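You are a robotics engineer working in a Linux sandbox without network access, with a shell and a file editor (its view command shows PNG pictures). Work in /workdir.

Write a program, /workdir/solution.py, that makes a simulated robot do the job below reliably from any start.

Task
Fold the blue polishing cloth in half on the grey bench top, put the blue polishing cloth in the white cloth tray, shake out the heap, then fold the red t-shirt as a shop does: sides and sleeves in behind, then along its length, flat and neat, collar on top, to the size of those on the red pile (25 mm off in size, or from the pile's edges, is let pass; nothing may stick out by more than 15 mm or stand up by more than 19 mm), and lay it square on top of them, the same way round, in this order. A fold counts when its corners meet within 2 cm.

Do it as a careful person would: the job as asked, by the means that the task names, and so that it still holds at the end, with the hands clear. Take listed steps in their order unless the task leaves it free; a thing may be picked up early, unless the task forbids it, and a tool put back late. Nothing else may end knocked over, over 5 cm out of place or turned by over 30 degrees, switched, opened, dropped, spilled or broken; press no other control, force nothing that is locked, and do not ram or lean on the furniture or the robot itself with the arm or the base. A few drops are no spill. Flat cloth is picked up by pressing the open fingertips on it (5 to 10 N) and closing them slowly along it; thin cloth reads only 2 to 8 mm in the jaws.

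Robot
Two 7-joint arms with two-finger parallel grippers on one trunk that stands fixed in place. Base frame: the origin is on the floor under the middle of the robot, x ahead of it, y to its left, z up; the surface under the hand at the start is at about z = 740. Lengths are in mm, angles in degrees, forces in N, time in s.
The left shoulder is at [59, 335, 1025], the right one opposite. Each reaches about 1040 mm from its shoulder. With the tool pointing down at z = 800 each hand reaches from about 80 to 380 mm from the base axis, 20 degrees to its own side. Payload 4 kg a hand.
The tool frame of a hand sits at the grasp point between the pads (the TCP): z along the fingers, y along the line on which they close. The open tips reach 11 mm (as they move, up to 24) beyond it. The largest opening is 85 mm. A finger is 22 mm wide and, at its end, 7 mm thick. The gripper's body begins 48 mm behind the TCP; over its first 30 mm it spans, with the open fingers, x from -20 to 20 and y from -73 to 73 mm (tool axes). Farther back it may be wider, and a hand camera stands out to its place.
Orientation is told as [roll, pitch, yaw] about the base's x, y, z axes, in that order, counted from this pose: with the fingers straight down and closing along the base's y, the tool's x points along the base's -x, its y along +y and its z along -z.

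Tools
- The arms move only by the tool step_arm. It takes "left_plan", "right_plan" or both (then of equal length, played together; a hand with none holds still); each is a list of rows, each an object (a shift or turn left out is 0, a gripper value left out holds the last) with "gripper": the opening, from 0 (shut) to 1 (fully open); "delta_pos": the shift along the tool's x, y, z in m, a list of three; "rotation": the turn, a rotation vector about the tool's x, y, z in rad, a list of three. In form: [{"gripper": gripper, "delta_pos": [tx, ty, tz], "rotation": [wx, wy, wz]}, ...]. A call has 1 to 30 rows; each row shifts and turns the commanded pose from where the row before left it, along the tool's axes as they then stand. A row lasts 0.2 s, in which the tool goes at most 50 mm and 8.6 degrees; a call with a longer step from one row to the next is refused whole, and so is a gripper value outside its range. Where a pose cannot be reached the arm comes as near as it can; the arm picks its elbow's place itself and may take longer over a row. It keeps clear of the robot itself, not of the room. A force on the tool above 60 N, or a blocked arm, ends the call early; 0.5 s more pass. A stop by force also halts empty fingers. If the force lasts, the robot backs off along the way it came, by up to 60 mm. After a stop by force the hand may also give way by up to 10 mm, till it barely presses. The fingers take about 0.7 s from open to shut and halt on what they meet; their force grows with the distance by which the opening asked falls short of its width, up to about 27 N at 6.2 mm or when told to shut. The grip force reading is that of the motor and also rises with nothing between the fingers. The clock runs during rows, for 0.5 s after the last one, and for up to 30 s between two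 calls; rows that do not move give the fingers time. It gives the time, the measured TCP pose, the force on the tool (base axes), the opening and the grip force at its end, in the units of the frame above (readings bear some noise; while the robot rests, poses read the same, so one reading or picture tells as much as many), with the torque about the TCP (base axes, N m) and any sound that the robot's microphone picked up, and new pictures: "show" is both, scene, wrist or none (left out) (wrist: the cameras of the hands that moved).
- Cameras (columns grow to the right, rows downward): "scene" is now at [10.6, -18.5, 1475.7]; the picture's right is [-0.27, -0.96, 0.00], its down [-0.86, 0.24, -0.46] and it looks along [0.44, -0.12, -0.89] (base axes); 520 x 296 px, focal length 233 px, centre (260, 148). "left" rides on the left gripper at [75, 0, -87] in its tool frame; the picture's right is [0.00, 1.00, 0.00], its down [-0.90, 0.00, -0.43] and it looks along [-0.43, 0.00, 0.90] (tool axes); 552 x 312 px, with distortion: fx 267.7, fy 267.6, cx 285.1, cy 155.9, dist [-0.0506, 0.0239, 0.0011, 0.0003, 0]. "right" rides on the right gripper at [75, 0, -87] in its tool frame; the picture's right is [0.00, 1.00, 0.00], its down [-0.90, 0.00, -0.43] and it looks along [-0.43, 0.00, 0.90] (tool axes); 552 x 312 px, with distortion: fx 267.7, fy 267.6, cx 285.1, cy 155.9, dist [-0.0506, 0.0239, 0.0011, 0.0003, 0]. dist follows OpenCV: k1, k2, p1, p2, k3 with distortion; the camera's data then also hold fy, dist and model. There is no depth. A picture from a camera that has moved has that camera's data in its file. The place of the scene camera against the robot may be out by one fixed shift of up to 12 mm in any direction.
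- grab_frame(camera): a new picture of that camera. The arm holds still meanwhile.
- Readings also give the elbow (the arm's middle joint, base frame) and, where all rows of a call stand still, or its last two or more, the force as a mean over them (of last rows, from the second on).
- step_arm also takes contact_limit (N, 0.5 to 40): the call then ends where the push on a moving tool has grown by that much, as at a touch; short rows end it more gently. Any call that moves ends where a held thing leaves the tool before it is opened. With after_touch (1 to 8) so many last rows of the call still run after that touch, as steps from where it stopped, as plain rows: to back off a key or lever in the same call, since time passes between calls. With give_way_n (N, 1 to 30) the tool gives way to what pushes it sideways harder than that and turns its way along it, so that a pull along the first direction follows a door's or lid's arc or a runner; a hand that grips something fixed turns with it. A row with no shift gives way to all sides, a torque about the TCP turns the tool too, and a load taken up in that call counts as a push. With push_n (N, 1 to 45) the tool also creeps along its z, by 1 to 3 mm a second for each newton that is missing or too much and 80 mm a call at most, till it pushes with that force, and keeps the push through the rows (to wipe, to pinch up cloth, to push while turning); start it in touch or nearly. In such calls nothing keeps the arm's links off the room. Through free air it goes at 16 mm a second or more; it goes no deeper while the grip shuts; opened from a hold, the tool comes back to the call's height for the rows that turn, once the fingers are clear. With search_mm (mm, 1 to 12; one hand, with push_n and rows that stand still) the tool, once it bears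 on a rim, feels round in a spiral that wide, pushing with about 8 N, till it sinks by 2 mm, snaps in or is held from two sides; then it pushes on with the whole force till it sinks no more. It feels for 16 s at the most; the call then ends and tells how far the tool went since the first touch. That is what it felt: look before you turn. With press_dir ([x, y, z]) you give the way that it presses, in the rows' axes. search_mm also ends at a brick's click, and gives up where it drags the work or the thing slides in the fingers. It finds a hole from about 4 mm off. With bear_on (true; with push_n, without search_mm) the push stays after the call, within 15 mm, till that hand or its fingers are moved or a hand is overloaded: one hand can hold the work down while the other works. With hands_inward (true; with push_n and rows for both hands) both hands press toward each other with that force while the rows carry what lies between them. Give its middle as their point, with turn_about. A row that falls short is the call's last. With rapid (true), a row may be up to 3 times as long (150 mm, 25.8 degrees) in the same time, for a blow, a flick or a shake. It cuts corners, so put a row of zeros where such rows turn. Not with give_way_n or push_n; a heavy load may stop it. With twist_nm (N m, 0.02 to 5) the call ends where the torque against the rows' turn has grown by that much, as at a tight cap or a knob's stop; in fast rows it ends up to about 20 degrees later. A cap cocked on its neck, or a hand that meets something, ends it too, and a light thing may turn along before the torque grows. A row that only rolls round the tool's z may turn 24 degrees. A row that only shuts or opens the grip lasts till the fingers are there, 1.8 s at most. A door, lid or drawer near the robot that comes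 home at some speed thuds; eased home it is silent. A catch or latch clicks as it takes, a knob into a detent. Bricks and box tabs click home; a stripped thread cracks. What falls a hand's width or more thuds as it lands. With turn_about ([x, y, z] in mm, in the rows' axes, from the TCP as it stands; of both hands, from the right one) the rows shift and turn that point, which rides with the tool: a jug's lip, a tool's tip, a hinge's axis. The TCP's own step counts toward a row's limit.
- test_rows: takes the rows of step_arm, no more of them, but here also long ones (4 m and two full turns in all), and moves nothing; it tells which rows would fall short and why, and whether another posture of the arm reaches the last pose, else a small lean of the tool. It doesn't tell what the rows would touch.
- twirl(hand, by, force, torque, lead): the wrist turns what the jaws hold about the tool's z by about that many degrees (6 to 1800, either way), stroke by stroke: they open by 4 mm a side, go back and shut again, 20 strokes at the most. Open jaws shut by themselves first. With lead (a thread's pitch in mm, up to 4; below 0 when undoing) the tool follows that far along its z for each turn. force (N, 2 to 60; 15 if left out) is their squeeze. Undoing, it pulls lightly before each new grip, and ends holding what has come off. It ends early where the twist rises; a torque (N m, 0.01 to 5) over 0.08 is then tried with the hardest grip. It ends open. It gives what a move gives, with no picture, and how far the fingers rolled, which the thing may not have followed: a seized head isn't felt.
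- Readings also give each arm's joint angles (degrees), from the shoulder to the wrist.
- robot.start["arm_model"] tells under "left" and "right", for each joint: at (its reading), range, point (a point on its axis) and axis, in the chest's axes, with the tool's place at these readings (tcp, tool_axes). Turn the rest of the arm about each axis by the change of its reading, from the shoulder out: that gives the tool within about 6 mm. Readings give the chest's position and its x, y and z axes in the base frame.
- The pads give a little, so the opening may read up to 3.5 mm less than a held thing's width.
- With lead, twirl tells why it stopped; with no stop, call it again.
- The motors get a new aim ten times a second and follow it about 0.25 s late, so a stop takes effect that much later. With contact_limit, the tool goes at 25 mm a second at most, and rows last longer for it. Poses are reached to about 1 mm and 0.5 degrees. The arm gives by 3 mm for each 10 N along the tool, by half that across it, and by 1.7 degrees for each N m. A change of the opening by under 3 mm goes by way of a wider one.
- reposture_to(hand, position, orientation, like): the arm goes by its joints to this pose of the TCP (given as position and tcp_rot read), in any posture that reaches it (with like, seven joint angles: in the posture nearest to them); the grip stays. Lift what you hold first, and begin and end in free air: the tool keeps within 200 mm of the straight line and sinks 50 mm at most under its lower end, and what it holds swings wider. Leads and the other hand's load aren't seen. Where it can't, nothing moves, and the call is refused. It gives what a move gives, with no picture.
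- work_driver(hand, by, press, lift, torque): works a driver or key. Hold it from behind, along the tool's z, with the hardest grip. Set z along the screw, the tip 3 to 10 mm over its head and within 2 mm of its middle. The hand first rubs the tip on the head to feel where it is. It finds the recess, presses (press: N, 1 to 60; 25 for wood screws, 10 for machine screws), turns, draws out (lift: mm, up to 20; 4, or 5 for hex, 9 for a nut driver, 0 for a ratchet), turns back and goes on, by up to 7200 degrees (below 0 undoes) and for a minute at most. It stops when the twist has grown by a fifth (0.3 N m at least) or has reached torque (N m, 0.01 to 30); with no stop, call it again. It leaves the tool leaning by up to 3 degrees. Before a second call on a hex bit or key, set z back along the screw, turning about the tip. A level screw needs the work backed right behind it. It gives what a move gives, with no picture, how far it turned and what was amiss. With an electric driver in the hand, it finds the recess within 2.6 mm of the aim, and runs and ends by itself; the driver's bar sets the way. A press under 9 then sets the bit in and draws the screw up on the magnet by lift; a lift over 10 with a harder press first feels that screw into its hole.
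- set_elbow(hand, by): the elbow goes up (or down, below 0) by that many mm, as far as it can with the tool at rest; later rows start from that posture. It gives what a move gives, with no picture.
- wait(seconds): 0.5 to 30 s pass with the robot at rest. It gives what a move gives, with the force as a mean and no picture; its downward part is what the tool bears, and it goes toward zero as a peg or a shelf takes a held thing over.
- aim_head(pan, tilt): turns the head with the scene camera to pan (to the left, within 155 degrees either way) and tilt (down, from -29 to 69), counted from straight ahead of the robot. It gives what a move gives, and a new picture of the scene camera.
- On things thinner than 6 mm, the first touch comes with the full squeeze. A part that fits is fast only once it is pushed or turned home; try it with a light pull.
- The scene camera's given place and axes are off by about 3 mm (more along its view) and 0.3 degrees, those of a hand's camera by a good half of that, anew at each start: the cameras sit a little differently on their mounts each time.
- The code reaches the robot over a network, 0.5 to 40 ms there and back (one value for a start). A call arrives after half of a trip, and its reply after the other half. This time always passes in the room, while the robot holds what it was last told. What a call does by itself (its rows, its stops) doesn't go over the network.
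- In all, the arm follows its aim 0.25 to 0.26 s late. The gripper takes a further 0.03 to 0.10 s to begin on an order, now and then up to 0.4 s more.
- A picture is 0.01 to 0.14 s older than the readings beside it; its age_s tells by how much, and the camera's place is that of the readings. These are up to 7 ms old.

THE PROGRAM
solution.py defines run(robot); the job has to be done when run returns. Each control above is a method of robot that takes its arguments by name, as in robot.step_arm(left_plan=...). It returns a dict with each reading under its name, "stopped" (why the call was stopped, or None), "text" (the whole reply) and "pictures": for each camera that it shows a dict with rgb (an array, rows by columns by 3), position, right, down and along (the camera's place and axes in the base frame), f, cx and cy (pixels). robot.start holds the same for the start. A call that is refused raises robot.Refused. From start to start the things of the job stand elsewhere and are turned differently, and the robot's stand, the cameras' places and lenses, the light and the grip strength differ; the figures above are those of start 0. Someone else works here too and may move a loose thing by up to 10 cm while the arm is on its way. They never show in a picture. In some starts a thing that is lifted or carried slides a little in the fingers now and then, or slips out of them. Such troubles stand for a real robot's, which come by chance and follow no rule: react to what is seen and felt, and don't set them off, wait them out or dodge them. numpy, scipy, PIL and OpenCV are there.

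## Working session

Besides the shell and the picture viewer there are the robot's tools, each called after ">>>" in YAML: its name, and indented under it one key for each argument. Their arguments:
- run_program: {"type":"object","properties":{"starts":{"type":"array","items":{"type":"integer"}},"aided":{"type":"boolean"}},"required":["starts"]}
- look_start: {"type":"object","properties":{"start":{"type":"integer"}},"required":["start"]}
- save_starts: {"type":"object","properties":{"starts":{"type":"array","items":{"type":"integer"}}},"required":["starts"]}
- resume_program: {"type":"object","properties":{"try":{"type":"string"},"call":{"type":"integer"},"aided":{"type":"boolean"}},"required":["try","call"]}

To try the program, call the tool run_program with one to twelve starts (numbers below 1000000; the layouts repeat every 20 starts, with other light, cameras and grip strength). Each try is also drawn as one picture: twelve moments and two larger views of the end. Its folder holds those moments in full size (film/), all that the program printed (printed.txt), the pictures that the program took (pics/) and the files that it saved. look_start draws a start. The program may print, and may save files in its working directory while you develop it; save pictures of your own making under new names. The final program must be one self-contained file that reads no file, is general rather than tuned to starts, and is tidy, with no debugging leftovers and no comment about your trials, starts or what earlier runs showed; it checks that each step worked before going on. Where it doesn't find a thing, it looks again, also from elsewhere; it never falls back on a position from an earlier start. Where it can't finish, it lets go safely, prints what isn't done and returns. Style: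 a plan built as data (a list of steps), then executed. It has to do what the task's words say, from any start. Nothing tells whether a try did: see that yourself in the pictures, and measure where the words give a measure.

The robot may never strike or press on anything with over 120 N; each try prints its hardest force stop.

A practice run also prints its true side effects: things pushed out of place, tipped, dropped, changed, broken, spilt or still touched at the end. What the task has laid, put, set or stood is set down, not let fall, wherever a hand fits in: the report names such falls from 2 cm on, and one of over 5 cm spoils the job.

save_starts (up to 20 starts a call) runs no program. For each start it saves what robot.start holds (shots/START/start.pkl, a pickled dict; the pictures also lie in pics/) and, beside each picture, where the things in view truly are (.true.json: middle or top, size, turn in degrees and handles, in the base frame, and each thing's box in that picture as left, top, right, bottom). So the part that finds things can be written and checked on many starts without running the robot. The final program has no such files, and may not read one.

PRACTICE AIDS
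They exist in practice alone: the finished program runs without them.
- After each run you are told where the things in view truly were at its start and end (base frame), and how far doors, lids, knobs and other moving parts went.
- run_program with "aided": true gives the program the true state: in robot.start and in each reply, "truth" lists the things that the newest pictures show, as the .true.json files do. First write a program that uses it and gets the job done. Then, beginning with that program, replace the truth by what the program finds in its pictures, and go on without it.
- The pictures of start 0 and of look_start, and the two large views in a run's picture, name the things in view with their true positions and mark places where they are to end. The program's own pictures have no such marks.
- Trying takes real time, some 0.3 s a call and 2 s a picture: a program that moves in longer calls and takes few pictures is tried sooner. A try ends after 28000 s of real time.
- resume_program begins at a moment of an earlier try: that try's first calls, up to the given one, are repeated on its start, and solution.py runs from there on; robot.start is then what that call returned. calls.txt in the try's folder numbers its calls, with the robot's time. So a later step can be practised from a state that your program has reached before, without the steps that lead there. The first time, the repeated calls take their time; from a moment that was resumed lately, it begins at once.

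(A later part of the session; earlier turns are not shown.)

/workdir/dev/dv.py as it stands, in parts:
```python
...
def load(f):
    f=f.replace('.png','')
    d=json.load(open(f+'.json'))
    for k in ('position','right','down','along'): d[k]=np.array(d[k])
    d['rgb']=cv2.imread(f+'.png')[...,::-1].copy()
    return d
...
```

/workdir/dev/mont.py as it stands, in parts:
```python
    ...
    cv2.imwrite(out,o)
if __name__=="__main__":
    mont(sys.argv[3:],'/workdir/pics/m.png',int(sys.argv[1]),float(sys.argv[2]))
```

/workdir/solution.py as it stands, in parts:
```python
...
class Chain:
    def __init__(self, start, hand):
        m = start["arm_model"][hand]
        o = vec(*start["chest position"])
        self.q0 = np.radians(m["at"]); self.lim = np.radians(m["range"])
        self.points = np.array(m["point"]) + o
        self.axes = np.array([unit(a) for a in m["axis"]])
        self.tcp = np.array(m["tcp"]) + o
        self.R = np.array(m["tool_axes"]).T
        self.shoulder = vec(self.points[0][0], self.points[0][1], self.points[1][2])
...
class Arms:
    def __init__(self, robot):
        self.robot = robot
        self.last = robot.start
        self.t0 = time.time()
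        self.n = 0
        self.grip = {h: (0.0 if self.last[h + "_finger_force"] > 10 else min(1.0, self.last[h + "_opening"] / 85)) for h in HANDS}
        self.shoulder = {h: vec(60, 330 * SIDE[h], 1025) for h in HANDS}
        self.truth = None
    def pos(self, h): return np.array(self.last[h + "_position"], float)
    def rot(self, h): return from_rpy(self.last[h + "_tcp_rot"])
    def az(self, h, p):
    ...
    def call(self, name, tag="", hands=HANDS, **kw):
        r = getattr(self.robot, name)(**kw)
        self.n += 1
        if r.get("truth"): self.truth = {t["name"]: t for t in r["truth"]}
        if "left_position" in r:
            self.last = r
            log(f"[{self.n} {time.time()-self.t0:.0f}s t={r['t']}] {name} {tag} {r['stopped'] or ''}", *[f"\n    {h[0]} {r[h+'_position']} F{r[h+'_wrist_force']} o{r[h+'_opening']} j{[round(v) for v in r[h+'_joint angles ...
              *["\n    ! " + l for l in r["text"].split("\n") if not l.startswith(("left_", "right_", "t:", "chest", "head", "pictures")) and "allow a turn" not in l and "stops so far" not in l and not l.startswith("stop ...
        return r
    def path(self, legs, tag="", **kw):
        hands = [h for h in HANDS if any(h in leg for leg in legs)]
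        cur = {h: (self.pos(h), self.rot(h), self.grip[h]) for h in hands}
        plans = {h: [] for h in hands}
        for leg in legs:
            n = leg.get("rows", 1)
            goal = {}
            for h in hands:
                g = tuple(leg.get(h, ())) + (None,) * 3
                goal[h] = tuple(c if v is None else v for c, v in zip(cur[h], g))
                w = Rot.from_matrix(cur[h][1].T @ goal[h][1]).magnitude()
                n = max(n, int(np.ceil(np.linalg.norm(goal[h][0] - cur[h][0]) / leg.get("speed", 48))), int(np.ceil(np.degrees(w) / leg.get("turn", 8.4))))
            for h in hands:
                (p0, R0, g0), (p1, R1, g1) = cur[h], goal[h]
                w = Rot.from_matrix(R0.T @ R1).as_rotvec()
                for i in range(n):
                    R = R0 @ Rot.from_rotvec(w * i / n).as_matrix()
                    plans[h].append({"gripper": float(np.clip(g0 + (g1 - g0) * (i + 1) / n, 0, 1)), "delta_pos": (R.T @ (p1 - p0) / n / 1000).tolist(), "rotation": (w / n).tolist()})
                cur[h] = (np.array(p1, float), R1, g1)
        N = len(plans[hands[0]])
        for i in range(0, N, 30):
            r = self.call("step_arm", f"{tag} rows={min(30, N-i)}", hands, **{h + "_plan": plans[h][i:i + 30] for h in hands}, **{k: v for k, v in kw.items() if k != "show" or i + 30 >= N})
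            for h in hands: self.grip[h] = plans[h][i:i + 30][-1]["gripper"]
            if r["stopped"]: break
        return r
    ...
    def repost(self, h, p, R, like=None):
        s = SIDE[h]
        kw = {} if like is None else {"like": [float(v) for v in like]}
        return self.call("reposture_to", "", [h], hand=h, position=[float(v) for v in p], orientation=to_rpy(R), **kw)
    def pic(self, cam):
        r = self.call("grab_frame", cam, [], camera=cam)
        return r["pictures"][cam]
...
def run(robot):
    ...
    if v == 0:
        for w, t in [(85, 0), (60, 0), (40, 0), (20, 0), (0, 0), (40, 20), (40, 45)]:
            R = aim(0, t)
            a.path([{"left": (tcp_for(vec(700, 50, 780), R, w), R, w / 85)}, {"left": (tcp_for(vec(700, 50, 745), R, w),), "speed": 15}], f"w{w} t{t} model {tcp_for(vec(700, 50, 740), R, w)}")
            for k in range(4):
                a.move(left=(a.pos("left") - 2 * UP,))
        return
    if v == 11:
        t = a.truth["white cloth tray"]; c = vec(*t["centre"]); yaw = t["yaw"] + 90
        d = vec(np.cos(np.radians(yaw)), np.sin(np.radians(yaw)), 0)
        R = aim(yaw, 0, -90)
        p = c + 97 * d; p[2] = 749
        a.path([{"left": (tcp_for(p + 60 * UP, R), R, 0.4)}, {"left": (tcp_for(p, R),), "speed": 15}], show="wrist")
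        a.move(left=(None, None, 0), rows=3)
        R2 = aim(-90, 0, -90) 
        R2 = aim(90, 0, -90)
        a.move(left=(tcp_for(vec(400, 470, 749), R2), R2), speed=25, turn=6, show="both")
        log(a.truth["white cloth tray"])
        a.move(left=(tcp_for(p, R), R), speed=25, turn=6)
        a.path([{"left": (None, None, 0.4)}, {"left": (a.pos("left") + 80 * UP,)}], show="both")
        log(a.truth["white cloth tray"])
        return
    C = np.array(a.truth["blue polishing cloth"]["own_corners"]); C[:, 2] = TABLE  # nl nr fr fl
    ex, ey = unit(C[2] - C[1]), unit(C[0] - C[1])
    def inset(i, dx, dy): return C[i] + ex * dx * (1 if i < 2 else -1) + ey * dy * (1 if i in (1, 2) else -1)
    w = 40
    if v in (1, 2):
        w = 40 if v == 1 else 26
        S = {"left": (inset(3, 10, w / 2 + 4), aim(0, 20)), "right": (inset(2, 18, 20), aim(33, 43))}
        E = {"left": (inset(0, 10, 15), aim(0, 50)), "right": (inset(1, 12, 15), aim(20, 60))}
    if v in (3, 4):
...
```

```bash
mkdir -p /workdir/src && cd /workdir/src && cat > a_head.py <<'EOF'
import itertools

import cv2
import numpy as np
from scipy import ndimage, optimize
from scipy.spatial import cKDTree
from scipy.spatial.transform import Rotation as Rot

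HANDS = ("left", "right")
SIDE = {"left": 1.0, "right": -1.0}
OTHER = {"left": "right", "right": "left"}
AHEAD, LEFT, UP = np.eye(3)
FINGERS_DOWN = np.diag([-1.0, 1.0, -1.0])
BENCH_Z = 740.0
WIDE = 85.0


class Failed(Exception):
    """A step did not work."""


# ---------------------------------------------------------------- geometry

def vec(*v):
    return np.array(v, float)


def norm(v):
    return float(np.linalg.norm(v))


def unit(v):
    return np.asarray(v, float) / max(norm(v), 1e-9)


def at(p, z=BENCH_Z):
    return vec(p[0], p[1], z)


def flat(v):
    return unit(at(v, 0.0))


def across(v):
    """The level direction a quarter turn to the left of v."""
    return vec(-v[1], v[0], 0.0)


def heading(v):
    return float(np.degrees(np.arctan2(v[1], v[0])))


def toward(angle):
    return vec(np.cos(np.radians(angle)), np.sin(np.radians(angle)), 0.0)


def wrap(angle, period=360.0):
    return (angle + period / 2) % period - period / 2


def turn(axis, angle):
    return Rot.from_rotvec(unit(axis) * np.radians(angle)).as_matrix()


def blend(R0, R1, s):
    return R0 @ Rot.from_rotvec(Rot.from_matrix(R0.T @ R1).as_rotvec() * s).as_matrix()


def aim(azimuth=0.0, tilt=0.0, spin=0.0):
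    """Tool axes with the fingers leaning by tilt toward azimuth and closing across that way."""
    return Rot.from_euler("ZYZ", [azimuth, -tilt, 180 + spin], degrees=True).as_matrix() @ FINGERS_DOWN


def tip_reach(opening):
    """How far the fingertips stand beyond the TCP at this opening."""
    return 24.2 - 57.15 * (1 - np.sqrt(1 - ((opening / 2 - 6) / 57.15) ** 2))


def tips_at(p, R, opening=0.0):
    """The pose that has the fingertips centred over p and their lowest edge at its height."""
    tcp = p - tip_reach(opening) * R[:, 2] + 7 * at(R[:, 0], 0) * np.clip(5 * R[2, 0], -1, 1)
    tcp[2] += 13 * abs(R[2, 0]) + (opening / 2 + 7) * abs(R[2, 1])
    return tcp, R, opening
EOF
cat > b_motion.py <<'EOF'


# ---------------------------------------------------------------- arms

class Chain:
    """Kinematics of one arm."""

    UPPER, FORE, TOOL = 421.0, 314.5, 309.5
    RADII = np.array([55] * 6 + [48] * 4 + [50] * 4 + [42, 16, 32, 36], float)

    def __init__(self, start, hand):
        model = start["arm_model"][hand]
        chest = vec(*start["chest position"])
        self.side = SIDE[hand]
        self.q0 = np.radians(model["at"])
        self.low, self.high = np.radians(model["range"]).T
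        self.points = np.array(model["point"]) + chest
        self.axes = np.array([unit(a) for a in model["axis"]])
        self.skew = np.array([np.cross(np.eye(3), a) for a in self.axes])
        self.tcp = np.array(model["tcp"]) + chest
        self.R = Rot.from_matrix(np.array(model["tool_axes"]).T).as_matrix()
        self.shoulder = at(self.points[0], self.points[1][2])

    def forward(self, q):
        d = (q - self.q0)[:, None, None]
        turns = np.eye(3) + np.sin(d) * self.skew + (1 - np.cos(d)) * (self.skew @ self.skew)
        R, t = np.eye(3), np.zeros(3)
        points, axes = np.empty((7, 3)), np.empty((7, 3))
        for i in range(7):
            points[i], axes[i] = R @ self.points[i] + t, R @ self.axes[i]
            R = R @ turns[i]
            t = points[i] - R @ self.points[i]
        return R @ self.tcp + t, R @ self.R, points, axes

    def follow(self, q, p, R, rounds=5):
        """The joints after the least motion from q to the pose, and by how many mm it is missed."""
        for i in range(rounds + 1):
            p1, R1, points, axes = self.forward(q)
            D = R @ R1.T
            e = np.r_[(p - p1) / 300, (D[2, 1] - D[1, 2]) / 2, (D[0, 2] - D[2, 0]) / 2, (D[1, 0] - D[0, 1]) / 2]
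            if norm(e) < 2e-3 or i == rounds:
                return q, 300 * norm(e)
            a, r = axes.T, (p1 - points).T / 300
            J = np.vstack([a[[1, 2, 0]] * r[[2, 0, 1]] - a[[2, 0, 1]] * r[[1, 2, 0]], a])
            q = np.clip(q + J.T @ np.linalg.solve(J @ J.T + 1e-3 * np.eye(6), e), self.low, self.high)

    def postures(self, p, R):
        """Joint angles that reach the pose, for several places of the elbow."""
        span = p - self.TOOL * R[:, 2] - self.shoulder
        d, axis = norm(span), unit(span)
        if not 240 < d < self.UPPER + self.FORE - 2:
            return []
        along = (d * d + self.UPPER ** 2 - self.FORE ** 2) / (2 * d)
        found = []
        for swivel in (-25, 1, 20, 40, 60, 80, 100):
            out = turn(axis, -self.side * swivel) @ unit(UP - axis * axis[2])
            upper = along * axis + np.sqrt(self.UPPER ** 2 - along ** 2) * out
            z, fore = unit(upper), unit(span - upper)
            y = unit(np.cross(z, fore))
            a = Rot.from_matrix(np.c_[np.cross(y, z), y, z]).as_euler("ZYZ")
            wrist = np.c_[np.cross(y, fore), y, fore].T @ R @ np.diag([-1.0, -1.0, 1.0])
            b = Rot.from_matrix(wrist).as_euler("ZYZ")
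            for c in (b, b * (1, -1, 1) + (np.pi, 0, np.pi)):
                s = self.side
                q = wrap(vec(-s * a[0], a[1], s * a[2], np.arccos(z @ fore), s * c[0], c[1], s * c[2]), 2 * np.pi)
                q, miss = self.follow(q, p, R, 12)
                if miss < 2:
                    found.append(q)
        return found

    def spheres(self, q):
        """Centres of spheres (sized as in RADII) that cover the arm, the gripper and its camera."""
        p, R, points, _ = self.forward(q)
        elbow, wrist = points[3], p - self.TOOL * R[:, 2]
        tool = np.array([[0, 0, -309], [0, 0, -245], [0, 0, -185], [0, 0, -125], [0, 0, -65], [0, 0, -5],
                         [75, 0, -100], [55, 0, -170]], float)
        return np.vstack([np.linspace(self.shoulder, elbow, 6), np.linspace(elbow, wrist, 6)[1:-1], p + tool @ R.T])

    def strain(self, qs, balls):
        """How near a run of postures comes to the joints' ends, the bench, the wall and the trunk."""
        room = np.degrees(np.minimum(qs - self.low, self.high - qs)).min(0)
        cost = (np.maximum(0, 1 - room / vec(20, 10, 20, 5, 20, 8, 20)) ** 2).sum() * 30
        body = np.delete(balls, 15, 1)
        radii = np.delete(self.RADII, 15)
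        cost += max(0, BENCH_Z + 45 - (body[:, :12, 2] - radii[:12]).min())
        cost += max(0, BENCH_Z + 15 - (body[:, 15:, 2] - radii[15:]).min())
        cost += max(0, (body[..., 0] + radii).max() - 985)
        cost += max(0, 110 - (np.hypot(body[:, 2:, 0], body[:, 2:, 1]) - radii[2:]).min())
        return cost + np.abs(np.diff(qs, axis=0)).max(1).sum() * 0.6


def leg(speed=48.0, rows=1, **poses):
    """A straight piece of a path: per hand (position, axes, opening); speed is in mm a row."""
    return {"speed": speed, "rows": rows, "poses": poses}


def between(a, b, s):
    return a[0] + (b[0] - a[0]) * s, blend(a[1], b[1], s), a[2] + (b[2] - a[2]) * s


def degrees_apart(R0, R1):
    return np.degrees(np.arccos(np.clip((np.trace(R0.T @ R1) - 1) / 2, -1, 1)))


class Arms:
    """Moves both hands along paths of absolute poses. A gripper works as well turned by half a turn
    about its fingers; self.half says for each hand which way round it is used at present."""

    HALF = np.diag([-1.0, -1.0, 1.0])
    JOINT_STEP = np.radians(9.5)

    def __init__(self, robot):
        self.robot = robot
        self.last = robot.start
        self.chain = {h: Chain(robot.start, h) for h in HANDS}
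        self.half = {h: np.eye(3) for h in HANDS}
        self.pose = {}
        for h in HANDS:
            self.adopt(h, 0.0 if self.last[h + "_finger_force"] > 10 else min(WIDE, self.opening(h)))

    def opening(self, h):
        return self.last[h + "_opening"]

    def force(self, h):
        return vec(*self.last.get(h + "_mean force", self.last[h + "_wrist_force"]))

    def joints(self, h):
        return np.radians(self.last[h + "_joint angles"])

    def position(self, h):
        return vec(*self.last[h + "_position"])

    def adopt(self, h, opening):
        R = Rot.from_euler("xyz", self.last[h + "_tcp_rot"], degrees=True).as_matrix() @ FINGERS_DOWN
        self.pose[h] = (self.position(h), R @ self.half[h], opening)

    def shifted(self, h, by=0.0, opening=None):
        p, R, w = self.pose[h]
        return p + by, R, w if opening is None else opening

    def call(self, name, **arguments):
        reply = getattr(self.robot, name)(**arguments)
        if "left_position" in reply:
            self.last = reply
        return reply

    @staticmethod
    def pieces(start, legs, most_turn=8.4):
        """For each leg: its first poses, its last poses and the number of rows that it needs."""
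        for piece in legs:
            end = {**start, **piece["poses"]}
            need = max(max(norm(end[h][0] - start[h][0]) / piece["speed"],
                           degrees_apart(start[h][1], end[h][1]) / most_turn) for h in HANDS)
            yield start, end, max(piece["rows"], int(np.ceil(need - 1e-6)))
            start = end

    def rows(self, legs, rapid=False):
        """The poses row by row, slowed where a joint would have to turn too fast."""
        q = {h: self.joints(h) for h in HANDS}
        rows = []
        for start, end, n in self.pieces(dict(self.pose), legs, 25.0 if rapid else 8.4):
            grid = np.linspace(0, 1, 2 * n + 1)
            time = np.full(2 * n, 0.5)
            for h in HANDS:
                if start[h] is not end[h] and not rapid:
                    for i, s in enumerate(grid):
                        p, R, _ = between(start[h], end[h], s)
                        before, q[h] = q[h], self.chain[h].follow(q[h], p, R @ self.half[h])[0]
                        if i:
                            time[i - 1] = max(time[i - 1], min(4, np.abs(q[h] - before).max() / self.JOINT_STEP))
            clock = np.r_[0, np.cumsum(time)]
            for t in np.linspace(0, clock[-1], int(np.ceil(clock[-1] - 1e-6)) + 1)[1:]:
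                rows.append({h: between(start[h], end[h], np.interp(t, clock, grid)) for h in HANDS})
        return rows

    def go(self, *legs, show=None, **options):
        """Runs the legs. Returns the reason if the robot stopped on the way."""
        hands = [h for h in HANDS if any(h in piece["poses"] for piece in legs)]
        rows = self.rows(legs, options.get("rapid", False))
        for first in range(0, len(rows), 30):
            plans = {h + "_plan": [] for h in hands}
            for row in rows[first:first + 30]:
                for h in hands:
                    (p0, R0, _), (p1, R1, opening) = self.pose[h], row[h]
                    R0, R1 = R0 @ self.half[h], R1 @ self.half[h]
                    plans[h + "_plan"].append({"gripper": float(np.clip(opening / WIDE, 0, 1)),
                                               "delta_pos": (R0.T @ (p1 - p0) / 1000).tolist(),
                                               "rotation": Rot.from_matrix(R0.T @ R1).as_rotvec().tolist()})
                    self.pose[h] = row[h]
            pictures = {"show": show} if show and first + 30 >= len(rows) else {}
            reply = self.call("step_arm", **plans, **options, **pictures)
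            for h in HANDS:
                astray = norm(self.position(h) - self.pose[h][0]) > 4 + 1.5 * norm(self.force(h))
                if reply["stopped"]:
                    self.adopt(h, 0.0 if self.opening(h) < 12 or reply[h + "_finger_force"] > 15 else self.opening(h))
                elif astray:
                    self.adopt(h, self.pose[h][2])
            if reply["stopped"]:
                return reply["stopped"]
        return None

    def options(self, h, legs, free):
        """Ways for one arm to run the legs, as (cost, half turn, posture to begin in, spheres)."""
        chain = self.chain[h]
        parts = [[between(a[h], b[h], s) for s in np.linspace(0, 1, n + 1)[1:]]
                 for a, b, n in self.pieces(dict(self.pose), [{**x, "speed": 60.0, "rows": 1} for x in legs], 12.0)]
        lead, rest = parts[0], sum(parts[1:], [])

        def trace(q, poses, half):
            qs, worst = [q], 0.0
            for p, R, _ in poses:
                if worst < 40:
                    q, miss = chain.follow(q, p, R @ half)
                    worst = max(worst, miss)
                qs.append(q)
            return qs, worst

        now, found = self.joints(h), []
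        starts = [(self.half[h], None)]
        if free and h in legs[0]["poses"]:
            starts += [(half, q) for half in (np.eye(3), self.HALF)
                       for q in chain.postures(lead[-1][0], lead[-1][1] @ half)]
        for half, q in starts:
            if q is None:
                qs, miss = trace(now, lead + rest, half)
            else:
                qs, miss = trace(q, rest, half)
                qs = list(np.linspace(now, q, len(lead) + 1))[:-1] + qs
            balls = np.array([chain.spheres(x) for x in qs])
            cost = chain.strain(np.array(qs), balls[1:]) + 5 * max(0, miss - 2) + (0 if q is None else 2)
            found.append((cost, half, q, balls[len(lead):]))
        return sorted(found, key=lambda option: option[0])[:10]

    def choose(self, legs, free=HANDS):
        """The cost of the best pair of ways for both arms, and that pair."""
        best = None
        for pair in itertools.product(*(self.options(h, legs, h in free) for h in HANDS)):
            gaps = np.linalg.norm(pair[0][3][:, :, None] - pair[1][3][:, None], axis=-1)
            gap = (gaps - Chain.RADII[:, None] - Chain.RADII).min()
            cost = pair[0][0] + pair[1][0] + 30 * max(0, 1 - gap / 50) ** 2
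            if best is None or cost < best[0]:
                best = cost, dict(zip(HANDS, pair))
        return best

    def begin(self, legs, free=HANDS, show=None):
        """Runs the first leg, through free air, into postures from which all the others can follow."""
        cost, ways = self.choose(legs, free)
        first = legs[0]["poses"]
        waiting = [h for h in first if ways[h][2] is not None]
        direct = {h: first[h] for h in first if h not in waiting}
        waiting = [h for h in waiting if not self.reposture(h, first[h], *ways[h][1:3])]
        if direct:
            self.go(leg(**direct))
        for h in waiting:
            self.reposture(h, first[h], *ways[h][1:3])
        if show or any(norm(self.position(h) - first[h][0]) > 4 for h in first):
            self.go(legs[0], show=show)
        if any(norm(self.position(h) - first[h][0]) > 25 for h in first):
            raise Failed("a hand cannot get to its place")
        return cost

    def reposture(self, h, pose, half, q):
        angles = Rot.from_matrix(pose[1] @ half @ FINGERS_DOWN).as_euler("xyz", degrees=True)
        try:
            self.call("reposture_to", hand=h, position=pose[0].tolist(), orientation=angles.tolist(),
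                      like=np.degrees(q).tolist())
        except self.robot.Refused:
            return False
        self.half[h] = half
        self.adopt(h, self.pose[h][2])
        return True
EOF
cat > ../dev/dbg.py <<'EOF'


# ================================================================ development aids
import os, re, time, pickle, traceback
np.set_printoptions(precision=1, suppress=True, linewidth=200)
_T0 = time.time()
TRUTH = {}
_N = [0]
def log(*a):
    with open("log.txt", "a") as f: print(*a, file=f)
def start_no():
    m = re.search(r"start(\d+)", os.getcwd())
    return int(m.group(1)) if m else 0
def _note(r):
    for t in r.get("truth") or []:
        key = t["name"]
        if key == "folded red t-shirt" and t["centre"][2] < 768: continue
        if "top" not in t: TRUTH[key] = t
_call = Arms.call
def _logged(self, name, **kw):
    who = [f.name for f in traceback.extract_stack()[:-1] if f.name not in ("go", "run", "<module>", "<lambda>", "_logged", "_begin")][-2:]
    try:
        r = _call(self, name, **kw)
    except Exception as e:
        log("REFUSED", name, who, e)
        raise
    _N[0] += 1
    _note(r)
    hands = [h for h in HANDS if h + "_plan" in kw or kw.get("hand") == h]
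    n = max([len(kw.get(h + "_plan", [])) for h in HANDS])
    extra = [l for l in r["text"].split("\n") if not l.startswith(("left_", "right_", "t:", "chest", "head", "pictures", "stops so far")) and "allow a turn" not in l]
    log(f"[{_N[0]} {time.time()-_T0:.0f}s t={r.get('t')}] {'/'.join(who)} {name if name != 'step_arm' else n}",
        *[f"| {h[0]} {[round(v) for v in r[h+'_position'][:2]]+r[h+'_position'][2:]} F{[round(v,1) for v in self.force(h).tolist()]} o{r[h+'_opening']} j{[round(v) for v in r[h+'_joint angles']]}".replace(", ", ",") for h in hands],
        *["\n    ! " + l.replace("hand out of reach, approached as far as the arm can", "short").replace("(1 is at the shoulder)", "") for l in extra])
    return r
Arms.call = _logged
_init = Arms.__init__
def _init2(self, robot):
    if "arm_model" not in robot.start:
        robot.start["arm_model"] = pickle.load(open("/workdir/shots/0/start.pkl", "rb"))["arm_model"]
    _note(robot.start)
    _init(self, robot)
Arms.__init__ = _init2
_begin0 = Arms.begin
def _begin(self, *a, **k):
    c = _begin0(self, *a, **k)
    if c > 25: log("   plan cost", round(c, 1))
    return c
Arms.begin = _begin
EOF
cat > ../dev/fake.py <<'EOF'
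"""Kinematic stand-in for the robot, for dry runs."""
import pickle, json, numpy as np
from scipy.spatial.transform import Rotation as Rot
class Fake:
    class Refused(Exception): pass
    def __init__(self, S, n=0):
        self.S=S
        self.start=pickle.load(open(f'/workdir/shots/{n}/start.pkl','rb'))
        self.start['truth']=json.load(open(f'/workdir/shots/{n}/pics/000_scene.true.json'))['things']
        self.c={h:S.Chain(self.start,h) for h in S.HANDS}
        self.q={h:self.c[h].q0.copy() for h in S.HANDS}
        self.cmd={h:self.c[h].forward(self.q[h])[:2] for h in S.HANDS}
        self.o={h:85.0 for h in S.HANDS}; self.t=0; self.pics=self.start['pictures']
    def reply(self,text=''):
        r=dict(self.start); r['text']=text or 't:'; r['t']=round(self.t,1); r['pictures']=self.pics
        for h in self.S.HANDS:
            p,R,_,_=self.c[h].forward(self.q[h])
            r[h+'_position']=p.round(1).tolist(); r[h+'_tcp_rot']=Rot.from_matrix(R@self.S.FINGERS_DOWN).as_euler('xyz',degrees=True).tolist()
            r[h+'_joint angles']=np.degrees(self.q[h]).tolist(); r[h+'_opening']=round(max(3.0,self.o[h]),1)
            d=self.S.tips_at(self.S.at(p),R,self.o[h])[0][2]-p[2]
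            r[h+'_wrist_force']=[0,0,max(0,d*1.4)]
        return r
    def step_arm(self,left_plan=None,right_plan=None,rapid=False,**k):
        text=[]; plans={h:p for h,p in (('left',left_plan),('right',right_plan)) if p}
        n=max(map(len,plans.values())); worst={h:0 for h in plans}; gap=1e9
        for i in range(n):
            for h,plan in plans.items():
                row=plan[i]; p,R=self.cmd[h]
                assert np.linalg.norm(row['delta_pos'])<=0.05*(3 if rapid else 1) and np.degrees(np.linalg.norm(row['rotation']))<=8.6*(3 if rapid else 1)
                self.cmd[h]=(p+R@np.array(row['delta_pos'])*1000,R@Rot.from_rotvec(row['rotation']).as_matrix())
                self.q[h],m=self.c[h].follow(self.q[h],*self.cmd[h],10); worst[h]=max(worst[h],m); self.o[h]=row['gripper']*85
            a,b=(self.c[h].spheres(self.q[h]) for h in self.S.HANDS); Rr=self.S.Chain.RADII
            gap=min(gap,(np.linalg.norm(a[:,None]-b,axis=-1)-Rr[:,None]-Rr).min())
        text=[f'MISS {h} {m:.0f}' for h,m in worst.items() if m>3]+([f'GAP {gap:.0f}'] if gap<25 else [])
        self.t+=n*.2+.5
        return self.reply('\n'.join(text))
    def reposture_to(self,hand,position,orientation,like):
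        self.t+=np.abs(np.degrees(self.q[hand])-like).max()/20
        self.q[hand]=np.radians(like); self.cmd[hand]=self.c[hand].forward(self.q[hand])[:2]
        return self.reply()
    def aim_head(self,**k): return self.reply()
    def grab_frame(self,**k): return self.reply()
    def wait(self,seconds): self.t+=seconds; return self.reply()
if __name__=='__main__':
    import sys,os,importlib.util
    n=int(sys.argv[1]); d=f'/tmp/fake_start{n}'; os.makedirs(d,exist_ok=True); os.chdir(d)
    if os.path.exists('log.txt'): os.remove('log.txt')
    sp=importlib.util.spec_from_file_location('S','/workdir/solution.py'); S=importlib.util.module_from_spec(sp); sp.loader.exec_module(S)
    S.run(Fake(S,n%20))
EOF
cat > ../dev/e4.py <<'EOF'


def grip_axes(inward, roll=0.0, tilt=0.0):
    """Closing along inward; roll leans the fingers toward inward, tilt toward its left."""
    return turn(across(inward), -roll) @ aim(heading(inward) + 90, tilt)

def pinch_legs(grips):
    return [leg(**{h: tips_at(g["p"] + 110 * UP, g["R"], g["w"]) for h, g in grips.items()}),
            leg(35, **{h: tips_at(g["p"] + 12 * UP, g["R"], g["w"]) for h, g in grips.items()}),
            leg(7, **{h: tips_at(g["p"] - 1 * UP, g["R"], g["w"]) for h, g in grips.items()})]

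def pinch(a, grips, then, force=7.0):
    legs = pinch_legs(grips)
    a.begin(legs + then)
    a.go(*legs[1:])
    for _ in range(5):
        lack = {h: force - a.force(h)[2] for h in grips}
        if all(abs(v) < 2 for v in lack.values()): break
        a.go(leg(**{h: a.shifted(h, -UP * np.clip(0.6 * lack[h], -4, 4)) for h in grips}))
    legs = []
    n = int(min(g["w"] for g in grips.values()) / 6)
    for s in np.linspace(1, 0, n + 1)[1:]:
        legs.append(leg(**{h: a.shifted(h, (tip_reach(g["w"]) - tip_reach(g["w"] * s)) * g["R"][:, 2] + (1 - s) * g.get("slide", 0.2 * UP), g["w"] * s) for h, g in grips.items()}))
    a.go(*legs, legs[-1], show="wrist")

def lay_legs(P0, R0, P1, R1, way, length, z_end=4, drag=25, speed=30):
    """hang from P0, carry, and lay moving along way so that the tips end at P1"""
    top = length + 25
    legs = [leg(speed, **{h: tips_at(P0[h] + top * UP, R0[h]) for h in P0})]
    Rm = {h: blend(R0[h], R1[h], 0.7) for h in P0}
    legs.append(leg(speed, **{h: tips_at(P1[h] - (length + drag) * way + (length + 5) * UP, Rm[h]) for h in P0}))
    legs.append(leg(20, **{h: tips_at(P1[h] + z_end * UP, R1[h]) for h in P0}))
    return legs

def report(a, tag):
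    a.call("grab_frame", camera="left")
    C = np.array(TRUTH["blue polishing cloth"]["own_corners"])
    log("RESULT", tag, C[0] - C[3], C[1] - C[2], TRUTH["blue polishing cloth"]["corners"], TRUTH["blue polishing cloth"]["top_z"])

def run(robot):
    a = Arms(robot)
    v = start_no()
    w1, roll, depth, slide = {0: (50, 4, 24, 1), 1: (36, 8, 18, 1), 2: (70, 4, 24, 0), 3: (50, 20, 22, 1)}[v]
    C = np.array(TRUTH["blue polishing cloth"]["own_corners"]); C[:, 2] = BENCH_Z
    ex, ey = unit(C[2] - C[1]), unit(C[0] - C[1])
    P0 = {"left": (C[0] + C[3]) / 2 - 20 * ey, "right": (C[1] + C[2]) / 2 + 20 * ey}
    R0 = {"left": grip_axes(ex, 0, 0), "right": grip_axes(ex, 0, 42)}
    half = norm(P0["left"] - P0["right"]) / 2
    mid = vec(640, 130, BENCH_Z)
    P1 = {h: mid + SIDE[h] * half * LEFT for h in HANDS}
    R1 = {"left": grip_axes(AHEAD, 45, 0), "right": grip_axes(AHEAD, 45, 30)}
    then = lay_legs(P0, R0, P1, R1, -AHEAD, 125 - w1 / 2)
    pinch(a, {h: dict(p=P0[h], R=R0[h], w=w1) for h in HANDS}, then)
    a.go(then[0], show="both")
    a.go(*then[1:], show="wrist")
    def release(P, R):
        a.go(leg(rows=2, **{h: tips_at(P[h] + 4 * UP + 6 * AHEAD, R[h], 20) for h in HANDS}), leg(12, **{h: tips_at(P[h] + 8 * UP - 35 * AHEAD, R[h], 20) for h in HANDS}), leg(**{h: tips_at(P[h] + 120 * UP - 50 * AHEAD, R[h], 20) for h in HANDS}))
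    release(P1, R1)
    a.begin([leg(left=(vec(630, 130, 930), aim(0, 25) @ a.half["left"], 85), right=(vec(550, -250, 1050), a.pose["right"][1], 85))])
    report(a, "bench")
    Q = np.array(TRUTH["blue polishing cloth"]["corners"]); Q = Q[np.argsort(Q[:, 0])[:2]]; Q = Q[np.argsort(-Q[:, 1])]; Q[:, 2] = BENCH_Z
    ey = unit(Q[0] - Q[1]); ex = -across(ey)
    w = depth + 14
    P0 = {"left": Q[0] - 25 * ey + depth * ex, "right": Q[1] + 25 * ey + depth * ex}
    R0 = {h: grip_axes(ex, roll, 0) for h in HANDS}
    half = norm(P0["left"] - P0["right"]) / 2
    t = TRUTH["white cloth tray"]; d = toward(t["yaw"] + 90)
    P1 = {h: at(t["centre"], 745) - 35 * d + SIDE[h] * half * across(d) for h in HANDS}
    R1 = {h: grip_axes(d, 10, 0) for h in HANDS}
    R1["right"] = grip_axes(d, 10, 15)
    then = lay_legs(P0, R0, P1, R1, -d, 125 - depth, drag=0)
    then[1:1] = [leg(**{h: (then[1]["poses"][h][0] + 25 * UP,) + then[1]["poses"][h][1:] for h in HANDS})]
    pinch(a, {h: dict(p=P0[h] - w / 2 * ex, R=R0[h], w=w, slide=ex * w / 2 * slide + 0.2 * UP) for h in HANDS}, then)
    a.go(then[0], show="both")
    a.go(*then[1:], show="wrist")
    a.go(leg(rows=2, **{h: tips_at(P1[h] + 6 * UP - 12 * d, R1[h], 24) for h in HANDS}), leg(12, **{h: tips_at(P1[h] + 12 * UP - 25 * d, R1[h], 24) for h in HANDS}), leg(**{h: tips_at(P1[h] + 120 * UP - 25 * d, R1[h], 24) for h in HANDS}))
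    a.begin([leg(left=(at(t["centre"], 930) + 40 * AHEAD, aim(0, 0) @ a.half["left"], 85), right=(vec(550, -250, 1050), a.pose["right"][1], 85))])
    report(a, "tray")
EOF
cd /workdir; cat src/a_head.py src/b_motion.py dev/dbg.py dev/e4.py > solution.py; export OMP_NUM_THREADS=1; time python3 dev/fake.py 0; cut -c1-220 /tmp/fake_start0/log.txt | sed -E 's/F\[[^]]*\]//g'
```

```text
[1 0s t=4.9] begin/reposture reposture_to | l [719,396,870.9]  o85.0 j[-23,82,-103,43,94,105,71]
[2 0s t=7.8] pinch/begin 12 | r [715,177,874.4]  o50.0 j[25,74,2,23,-43,68,75]
[3 0s t=9.3] pinch 5 | l [720,396,759.9]  o50.0 j[-25,91,-100,50,98,97,68] | r [715,177,763.4]  o50.0 j[25,81,0,26,-45,60,83]
[4 0s t=10.0] pinch 1 | l [720,396,756.6]  o50.0 j[-25,91,-100,50,98,97,68] | r [715,177,759.9]  o50.0 j[25,82,0,26,-45,60,83]
[5 0s t=12.3] pinch 9 | l [720,396,759.9]  o3.0 j[-25,91,-100,50,98,97,68] | r [715,175,762.4]  o3.0 j[25,81,0,27,-45,60,83]
[6 0s t=13.8]  5 | l [720,396,888.8]  o3.0 j[-22,80,-103,41,93,106,72] | r [715,175,891.6]  o3.0 j[25,73,3,22,-43,69,74]
[7 1s t=17.5]  16 | l [623,235,765.8]  o3.0 j[-30,98,-86,122,144,92,-1] | r [623,20,768.2]  o3.0 j[-7,75,-56,110,-24,-44,136]
[8 1s t=19.8] release 9 | l [573,235,889.0]  o20.0 j[-28,85,-102,129,123,103,-5] | r [573,19,891.4]  o20.0 j[-8,56,-62,118,-41,-42,137]
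[9 1s t=23.1] begin/reposture reposture_to | l [630,130,929.8]  o20.0 j[-9,45,-59,90,67,57,-71]
[10 1s t=25.2] begin 8 | r [550,-250,1050.0]  o85.0 j[-69,24,-72,119,-43,18,147]
[11 1s t=25.2] report grab_frame
RESULT bench [-252.    7.    1.] [-253.    7.    0.] [[589.0, 169.0, 741.0], [842.0, 162.0, 741.0], [846.0, 412.0, 741.0], [594.0, 419.0, 742.0]] 743.0
[12 1s t=27.4] begin/reposture reposture_to | l [597,394,874.3]  o20.0 j[-36,50,-54,85,44,64,-115]
[13 1s t=32.1] pinch/begin 21 | r [499,80,775.1]  o38.0 j[44,87,12,2,-10,117,40] 
    ! MISS right 230
[14 1s t=33.4] pinch/begin 4 | l [597,394,874.3]  o38.0 j[-36,50,-54,85,44,64,-115] | r [629,272,1030.8]  o38.0 j[51,58,15,23,-11,68,50] 
    ! MISS right 56 
    ! GAP 7Traceback (most recent call last):
  File "/workdir/dev/fake.py", line 49, in <module>
    S.run(Fake(S,n%20))
    ~~~~~^^^^^^^^^^^^^^
  File "/workdir/solution.py", line 476, in run
    pinch(a, {h: dict(p=P0[h] - w / 2 * ex, R=R0[h], w=w, slide=ex * w / 2 * slide + 0.2 * UP) for h in HANDS}, then)
    ~~~~~^^^^^^^^^^^^^^^^^^^^^^^^^^^^^^^^^^^^^^^^^^^^^^^^^^^^^^^^^^^^^^^^^^^^^^^^^^^^^^^^^^^^^^^^^^^^^^^^^^^^^^^^^^^^
  File "/workdir/solution.py", line 417, in pinch
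    a.begin(legs + then)
    ~~~~~~~^^^^^^^^^^^^^
  File "/workdir/solution.py", line 400, in _begin
    c = _begin0(self, *a, **k)
  File "/workdir/solution.py", line 342, in begin
    raise Failed("a hand cannot get to its place")
S.Failed: a hand cannot get to its place

real	0m1.799s
user	0m1.464s
sys	0m0.106s
```

>>> run_program:
  starts: [0,1,2,3]
  aided: true

```text
start 0: the program ran to its end; ended at 62 s after 23 calls; force stops 0; side effects: none; picture: runs/006_start0/film.png
truly, at the start (base frame, mm): blue polishing cloth middle [722.0, 288.0, 741.0], its own corners [[594.0, 419.0, 742.0], [589.0, 169.0, 741.0], [842.0, 162.0, 741.0], [846.0, 412.0, 741.0]], 100% lying open; grey bench top top [598.0, -165.0, 740.0], turned -90.0 degrees; white cloth tray top [427.0, 221.0, 744.0], turned -101.0 degrees; red t-shirt middle [462.0, -133.0, 784.0], its own corners (two of the hem, then the upper outer ends) [[368.0, -140.0, 743.0], [472.0, -114.0, 742.0], [381.0, -258.0, 752.0], [393.0, -73.0, 741.0]], the middle of its top edge [571.0, -164.0, 744.0], 12% lying open; white cloth tray middle [427.0, 221.0, 752.0], turned -101.0 degrees
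truly, at the end (base frame, mm): blue polishing cloth middle [441.0, 220.0, 747.0], its own corners [[524.0, 346.0, 745.0], [493.0, 99.0, 746.0], [438.0, 81.0, 745.0], [520.0, 316.0, 748.0]], 55% lying open; grey bench top top [598.0, -165.0, 740.0], turned -90.0 degrees; white cloth tray top [427.0, 221.0, 744.0], turned -101.0 degrees; red t-shirt middle [461.0, -133.0, 783.0], its own corners (two of the hem, then the upper outer ends) [[368.0, -140.0, 743.0], [472.0, -114.0, 742.0], [382.0, -259.0, 752.0], [393.0, -73.0, 741.0]], the middle of its top edge [571.0, -164.0, 744.0], 11% lying open; white cloth tray middle [427.0, 221.0, 752.0], turned -101.0 degrees; folded red t-shirt middle [447.0, -571.0, 777.0], turned -101.0 degrees; folded red t-shirt middle [442.0, -564.0, 758.0], turned -104.0 degrees

start 1: the program ran to its end; ended at 53 s after 23 calls; force stops 0; side effects: none; picture: runs/006_start1/film.png
truly, at the start (base frame, mm): blue polishing cloth middle [722.0, 288.0, 741.0], its own corners [[594.0, 419.0, 742.0], [589.0, 169.0, 741.0], [842.0, 162.0, 741.0], [846.0, 412.0, 741.0]], 100% lying open; white cloth tray top [368.0, 218.0, 744.0], turned -76.0 degrees; red t-shirt middle [462.0, -133.0, 784.0], its own corners (two of the hem, then the upper outer ends) [[368.0, -140.0, 743.0], [472.0, -114.0, 742.0], [381.0, -258.0, 752.0], [393.0, -73.0, 741.0]], the middle of its top edge [571.0, -164.0, 744.0], 12% lying open; white cloth tray middle [368.0, 218.0, 752.0], turned -76.0 degrees
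truly, at the end (base frame, mm): blue polishing cloth middle [384.0, 228.0, 750.0], its own corners [[391.0, 365.0, 745.0], [447.0, 127.0, 745.0], [459.0, 109.0, 745.0], [419.0, 354.0, 746.0]], 52% lying open; grey bench top top [598.0, -165.0, 740.0], turned -90.0 degrees; white cloth tray top [368.0, 218.0, 744.0], turned -76.0 degrees; red t-shirt middle [461.0, -133.0, 783.0], its own corners (two of the hem, then the upper outer ends) [[368.0, -140.0, 743.0], [472.0, -114.0, 742.0], [382.0, -259.0, 752.0], [393.0, -73.0, 741.0]], the middle of its top edge [571.0, -164.0, 744.0], 12% lying open; white cloth tray middle [368.0, 218.0, 752.0], turned -76.0 degrees; folded red t-shirt middle [495.0, -524.0, 777.0], turned -77.0 degrees; folded red t-shirt middle [487.0, -520.0, 758.0], turned -80.0 degrees; shirt board middle [493.0, -522.0, 744.0], turned -79.0 degrees

start 2: the program ran to its end; ended at 54 s after 19 calls; force stops 0; side effects: none; picture: runs/006_start2/film.png
truly, at the start (base frame, mm): blue polishing cloth middle [722.0, 288.0, 741.0], its own corners [[594.0, 419.0, 742.0], [589.0, 169.0, 741.0], [842.0, 162.0, 741.0], [846.0, 412.0, 741.0]], 100% lying open; grey bench top top [598.0, -165.0, 740.0], turned -90.0 degrees; white cloth tray top [421.0, 247.0, 744.0], turned -107.0 degrees; red t-shirt middle [477.0, -154.0, 794.0], its own corners (two of the hem, then the upper outer ends) [[560.0, -193.0, 742.0], [535.0, -175.0, 742.0], [566.0, -105.0, 766.0], [555.0, -113.0, 741.0]], the middle of its top edge [448.0, -144.0, 827.0], 10% lying open; white cloth tray middle [421.0, 247.0, 752.0], turned -107.0 degrees
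truly, at the end (base frame, mm): blue polishing cloth middle [416.0, 250.0, 750.0], its own corners [[515.0, 334.0, 745.0], [341.0, 173.0, 745.0], [433.0, 113.0, 745.0], [515.0, 347.0, 745.0]], 50% lying open; grey bench top top [598.0, -165.0, 740.0], turned -90.0 degrees; white cloth tray top [421.0, 247.0, 744.0], turned -107.0 degrees; red t-shirt middle [477.0, -154.0, 794.0], its own corners (two of the hem, then the upper outer ends) [[560.0, -193.0, 742.0], [535.0, -175.0, 742.0], [566.0, -105.0, 766.0], [555.0, -113.0, 741.0]], the middle of its top edge [448.0, -143.0, 827.0], 10% lying open; white cloth tray middle [421.0, 247.0, 752.0], turned -107.0 degrees; folded red t-shirt middle [521.0, -539.0, 777.0], turned -101.0 degrees; folded red t-shirt middle [517.0, -533.0, 758.0], turned -104.0 degrees; shirt board middle [520.0, -537.0, 744.0], turned -102.0 degrees

start 3: the program ran to its end; ended at 55 s after 21 calls; force stops 0; side effects: none; picture: runs/006_start3/film.png
truly, at the start (base frame, mm): blue polishing cloth middle [722.0, 288.0, 741.0], its own corners [[594.0, 419.0, 742.0], [589.0, 170.0, 741.0], [842.0, 163.0, 741.0], [846.0, 412.0, 741.0]], 100% lying open; grey bench top top [598.0, -165.0, 740.0], turned -90.0 degrees; white cloth tray top [418.0, 247.0, 744.0], turned -80.0 degrees; red t-shirt middle [462.0, -132.0, 784.0], its own corners (two of the hem, then the upper outer ends) [[368.0, -140.0, 743.0], [472.0, -114.0, 742.0], [381.0, -258.0, 752.0], [393.0, -73.0, 741.0]], the middle of its top edge [571.0, -164.0, 744.0], 12% lying open; white cloth tray middle [418.0, 247.0, 752.0], turned -80.0 degrees
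truly, at the end (base frame, mm): blue polishing cloth middle [488.0, 178.0, 759.0], its own corners [[615.0, 150.0, 741.0], [474.0, 163.0, 745.0], [474.0, 131.0, 745.0], [593.0, 145.0, 743.0]], 37% lying open; grey bench top top [598.0, -165.0, 740.0], turned -90.0 degrees; white cloth tray top [418.0, 247.0, 744.0], turned -80.0 degrees; red t-shirt middle [461.0, -132.0, 783.0], its own corners (two of the hem, then the upper outer ends) [[368.0, -140.0, 743.0], [472.0, -114.0, 742.0], [382.0, -259.0, 752.0], [393.0, -73.0, 741.0]], the middle of its top edge [571.0, -164.0, 744.0], 12% lying open; white cloth tray middle [418.0, 247.0, 752.0], turned -80.0 degrees; folded red t-shirt middle [465.0, -589.0, 777.0], turned -95.0 degrees
```

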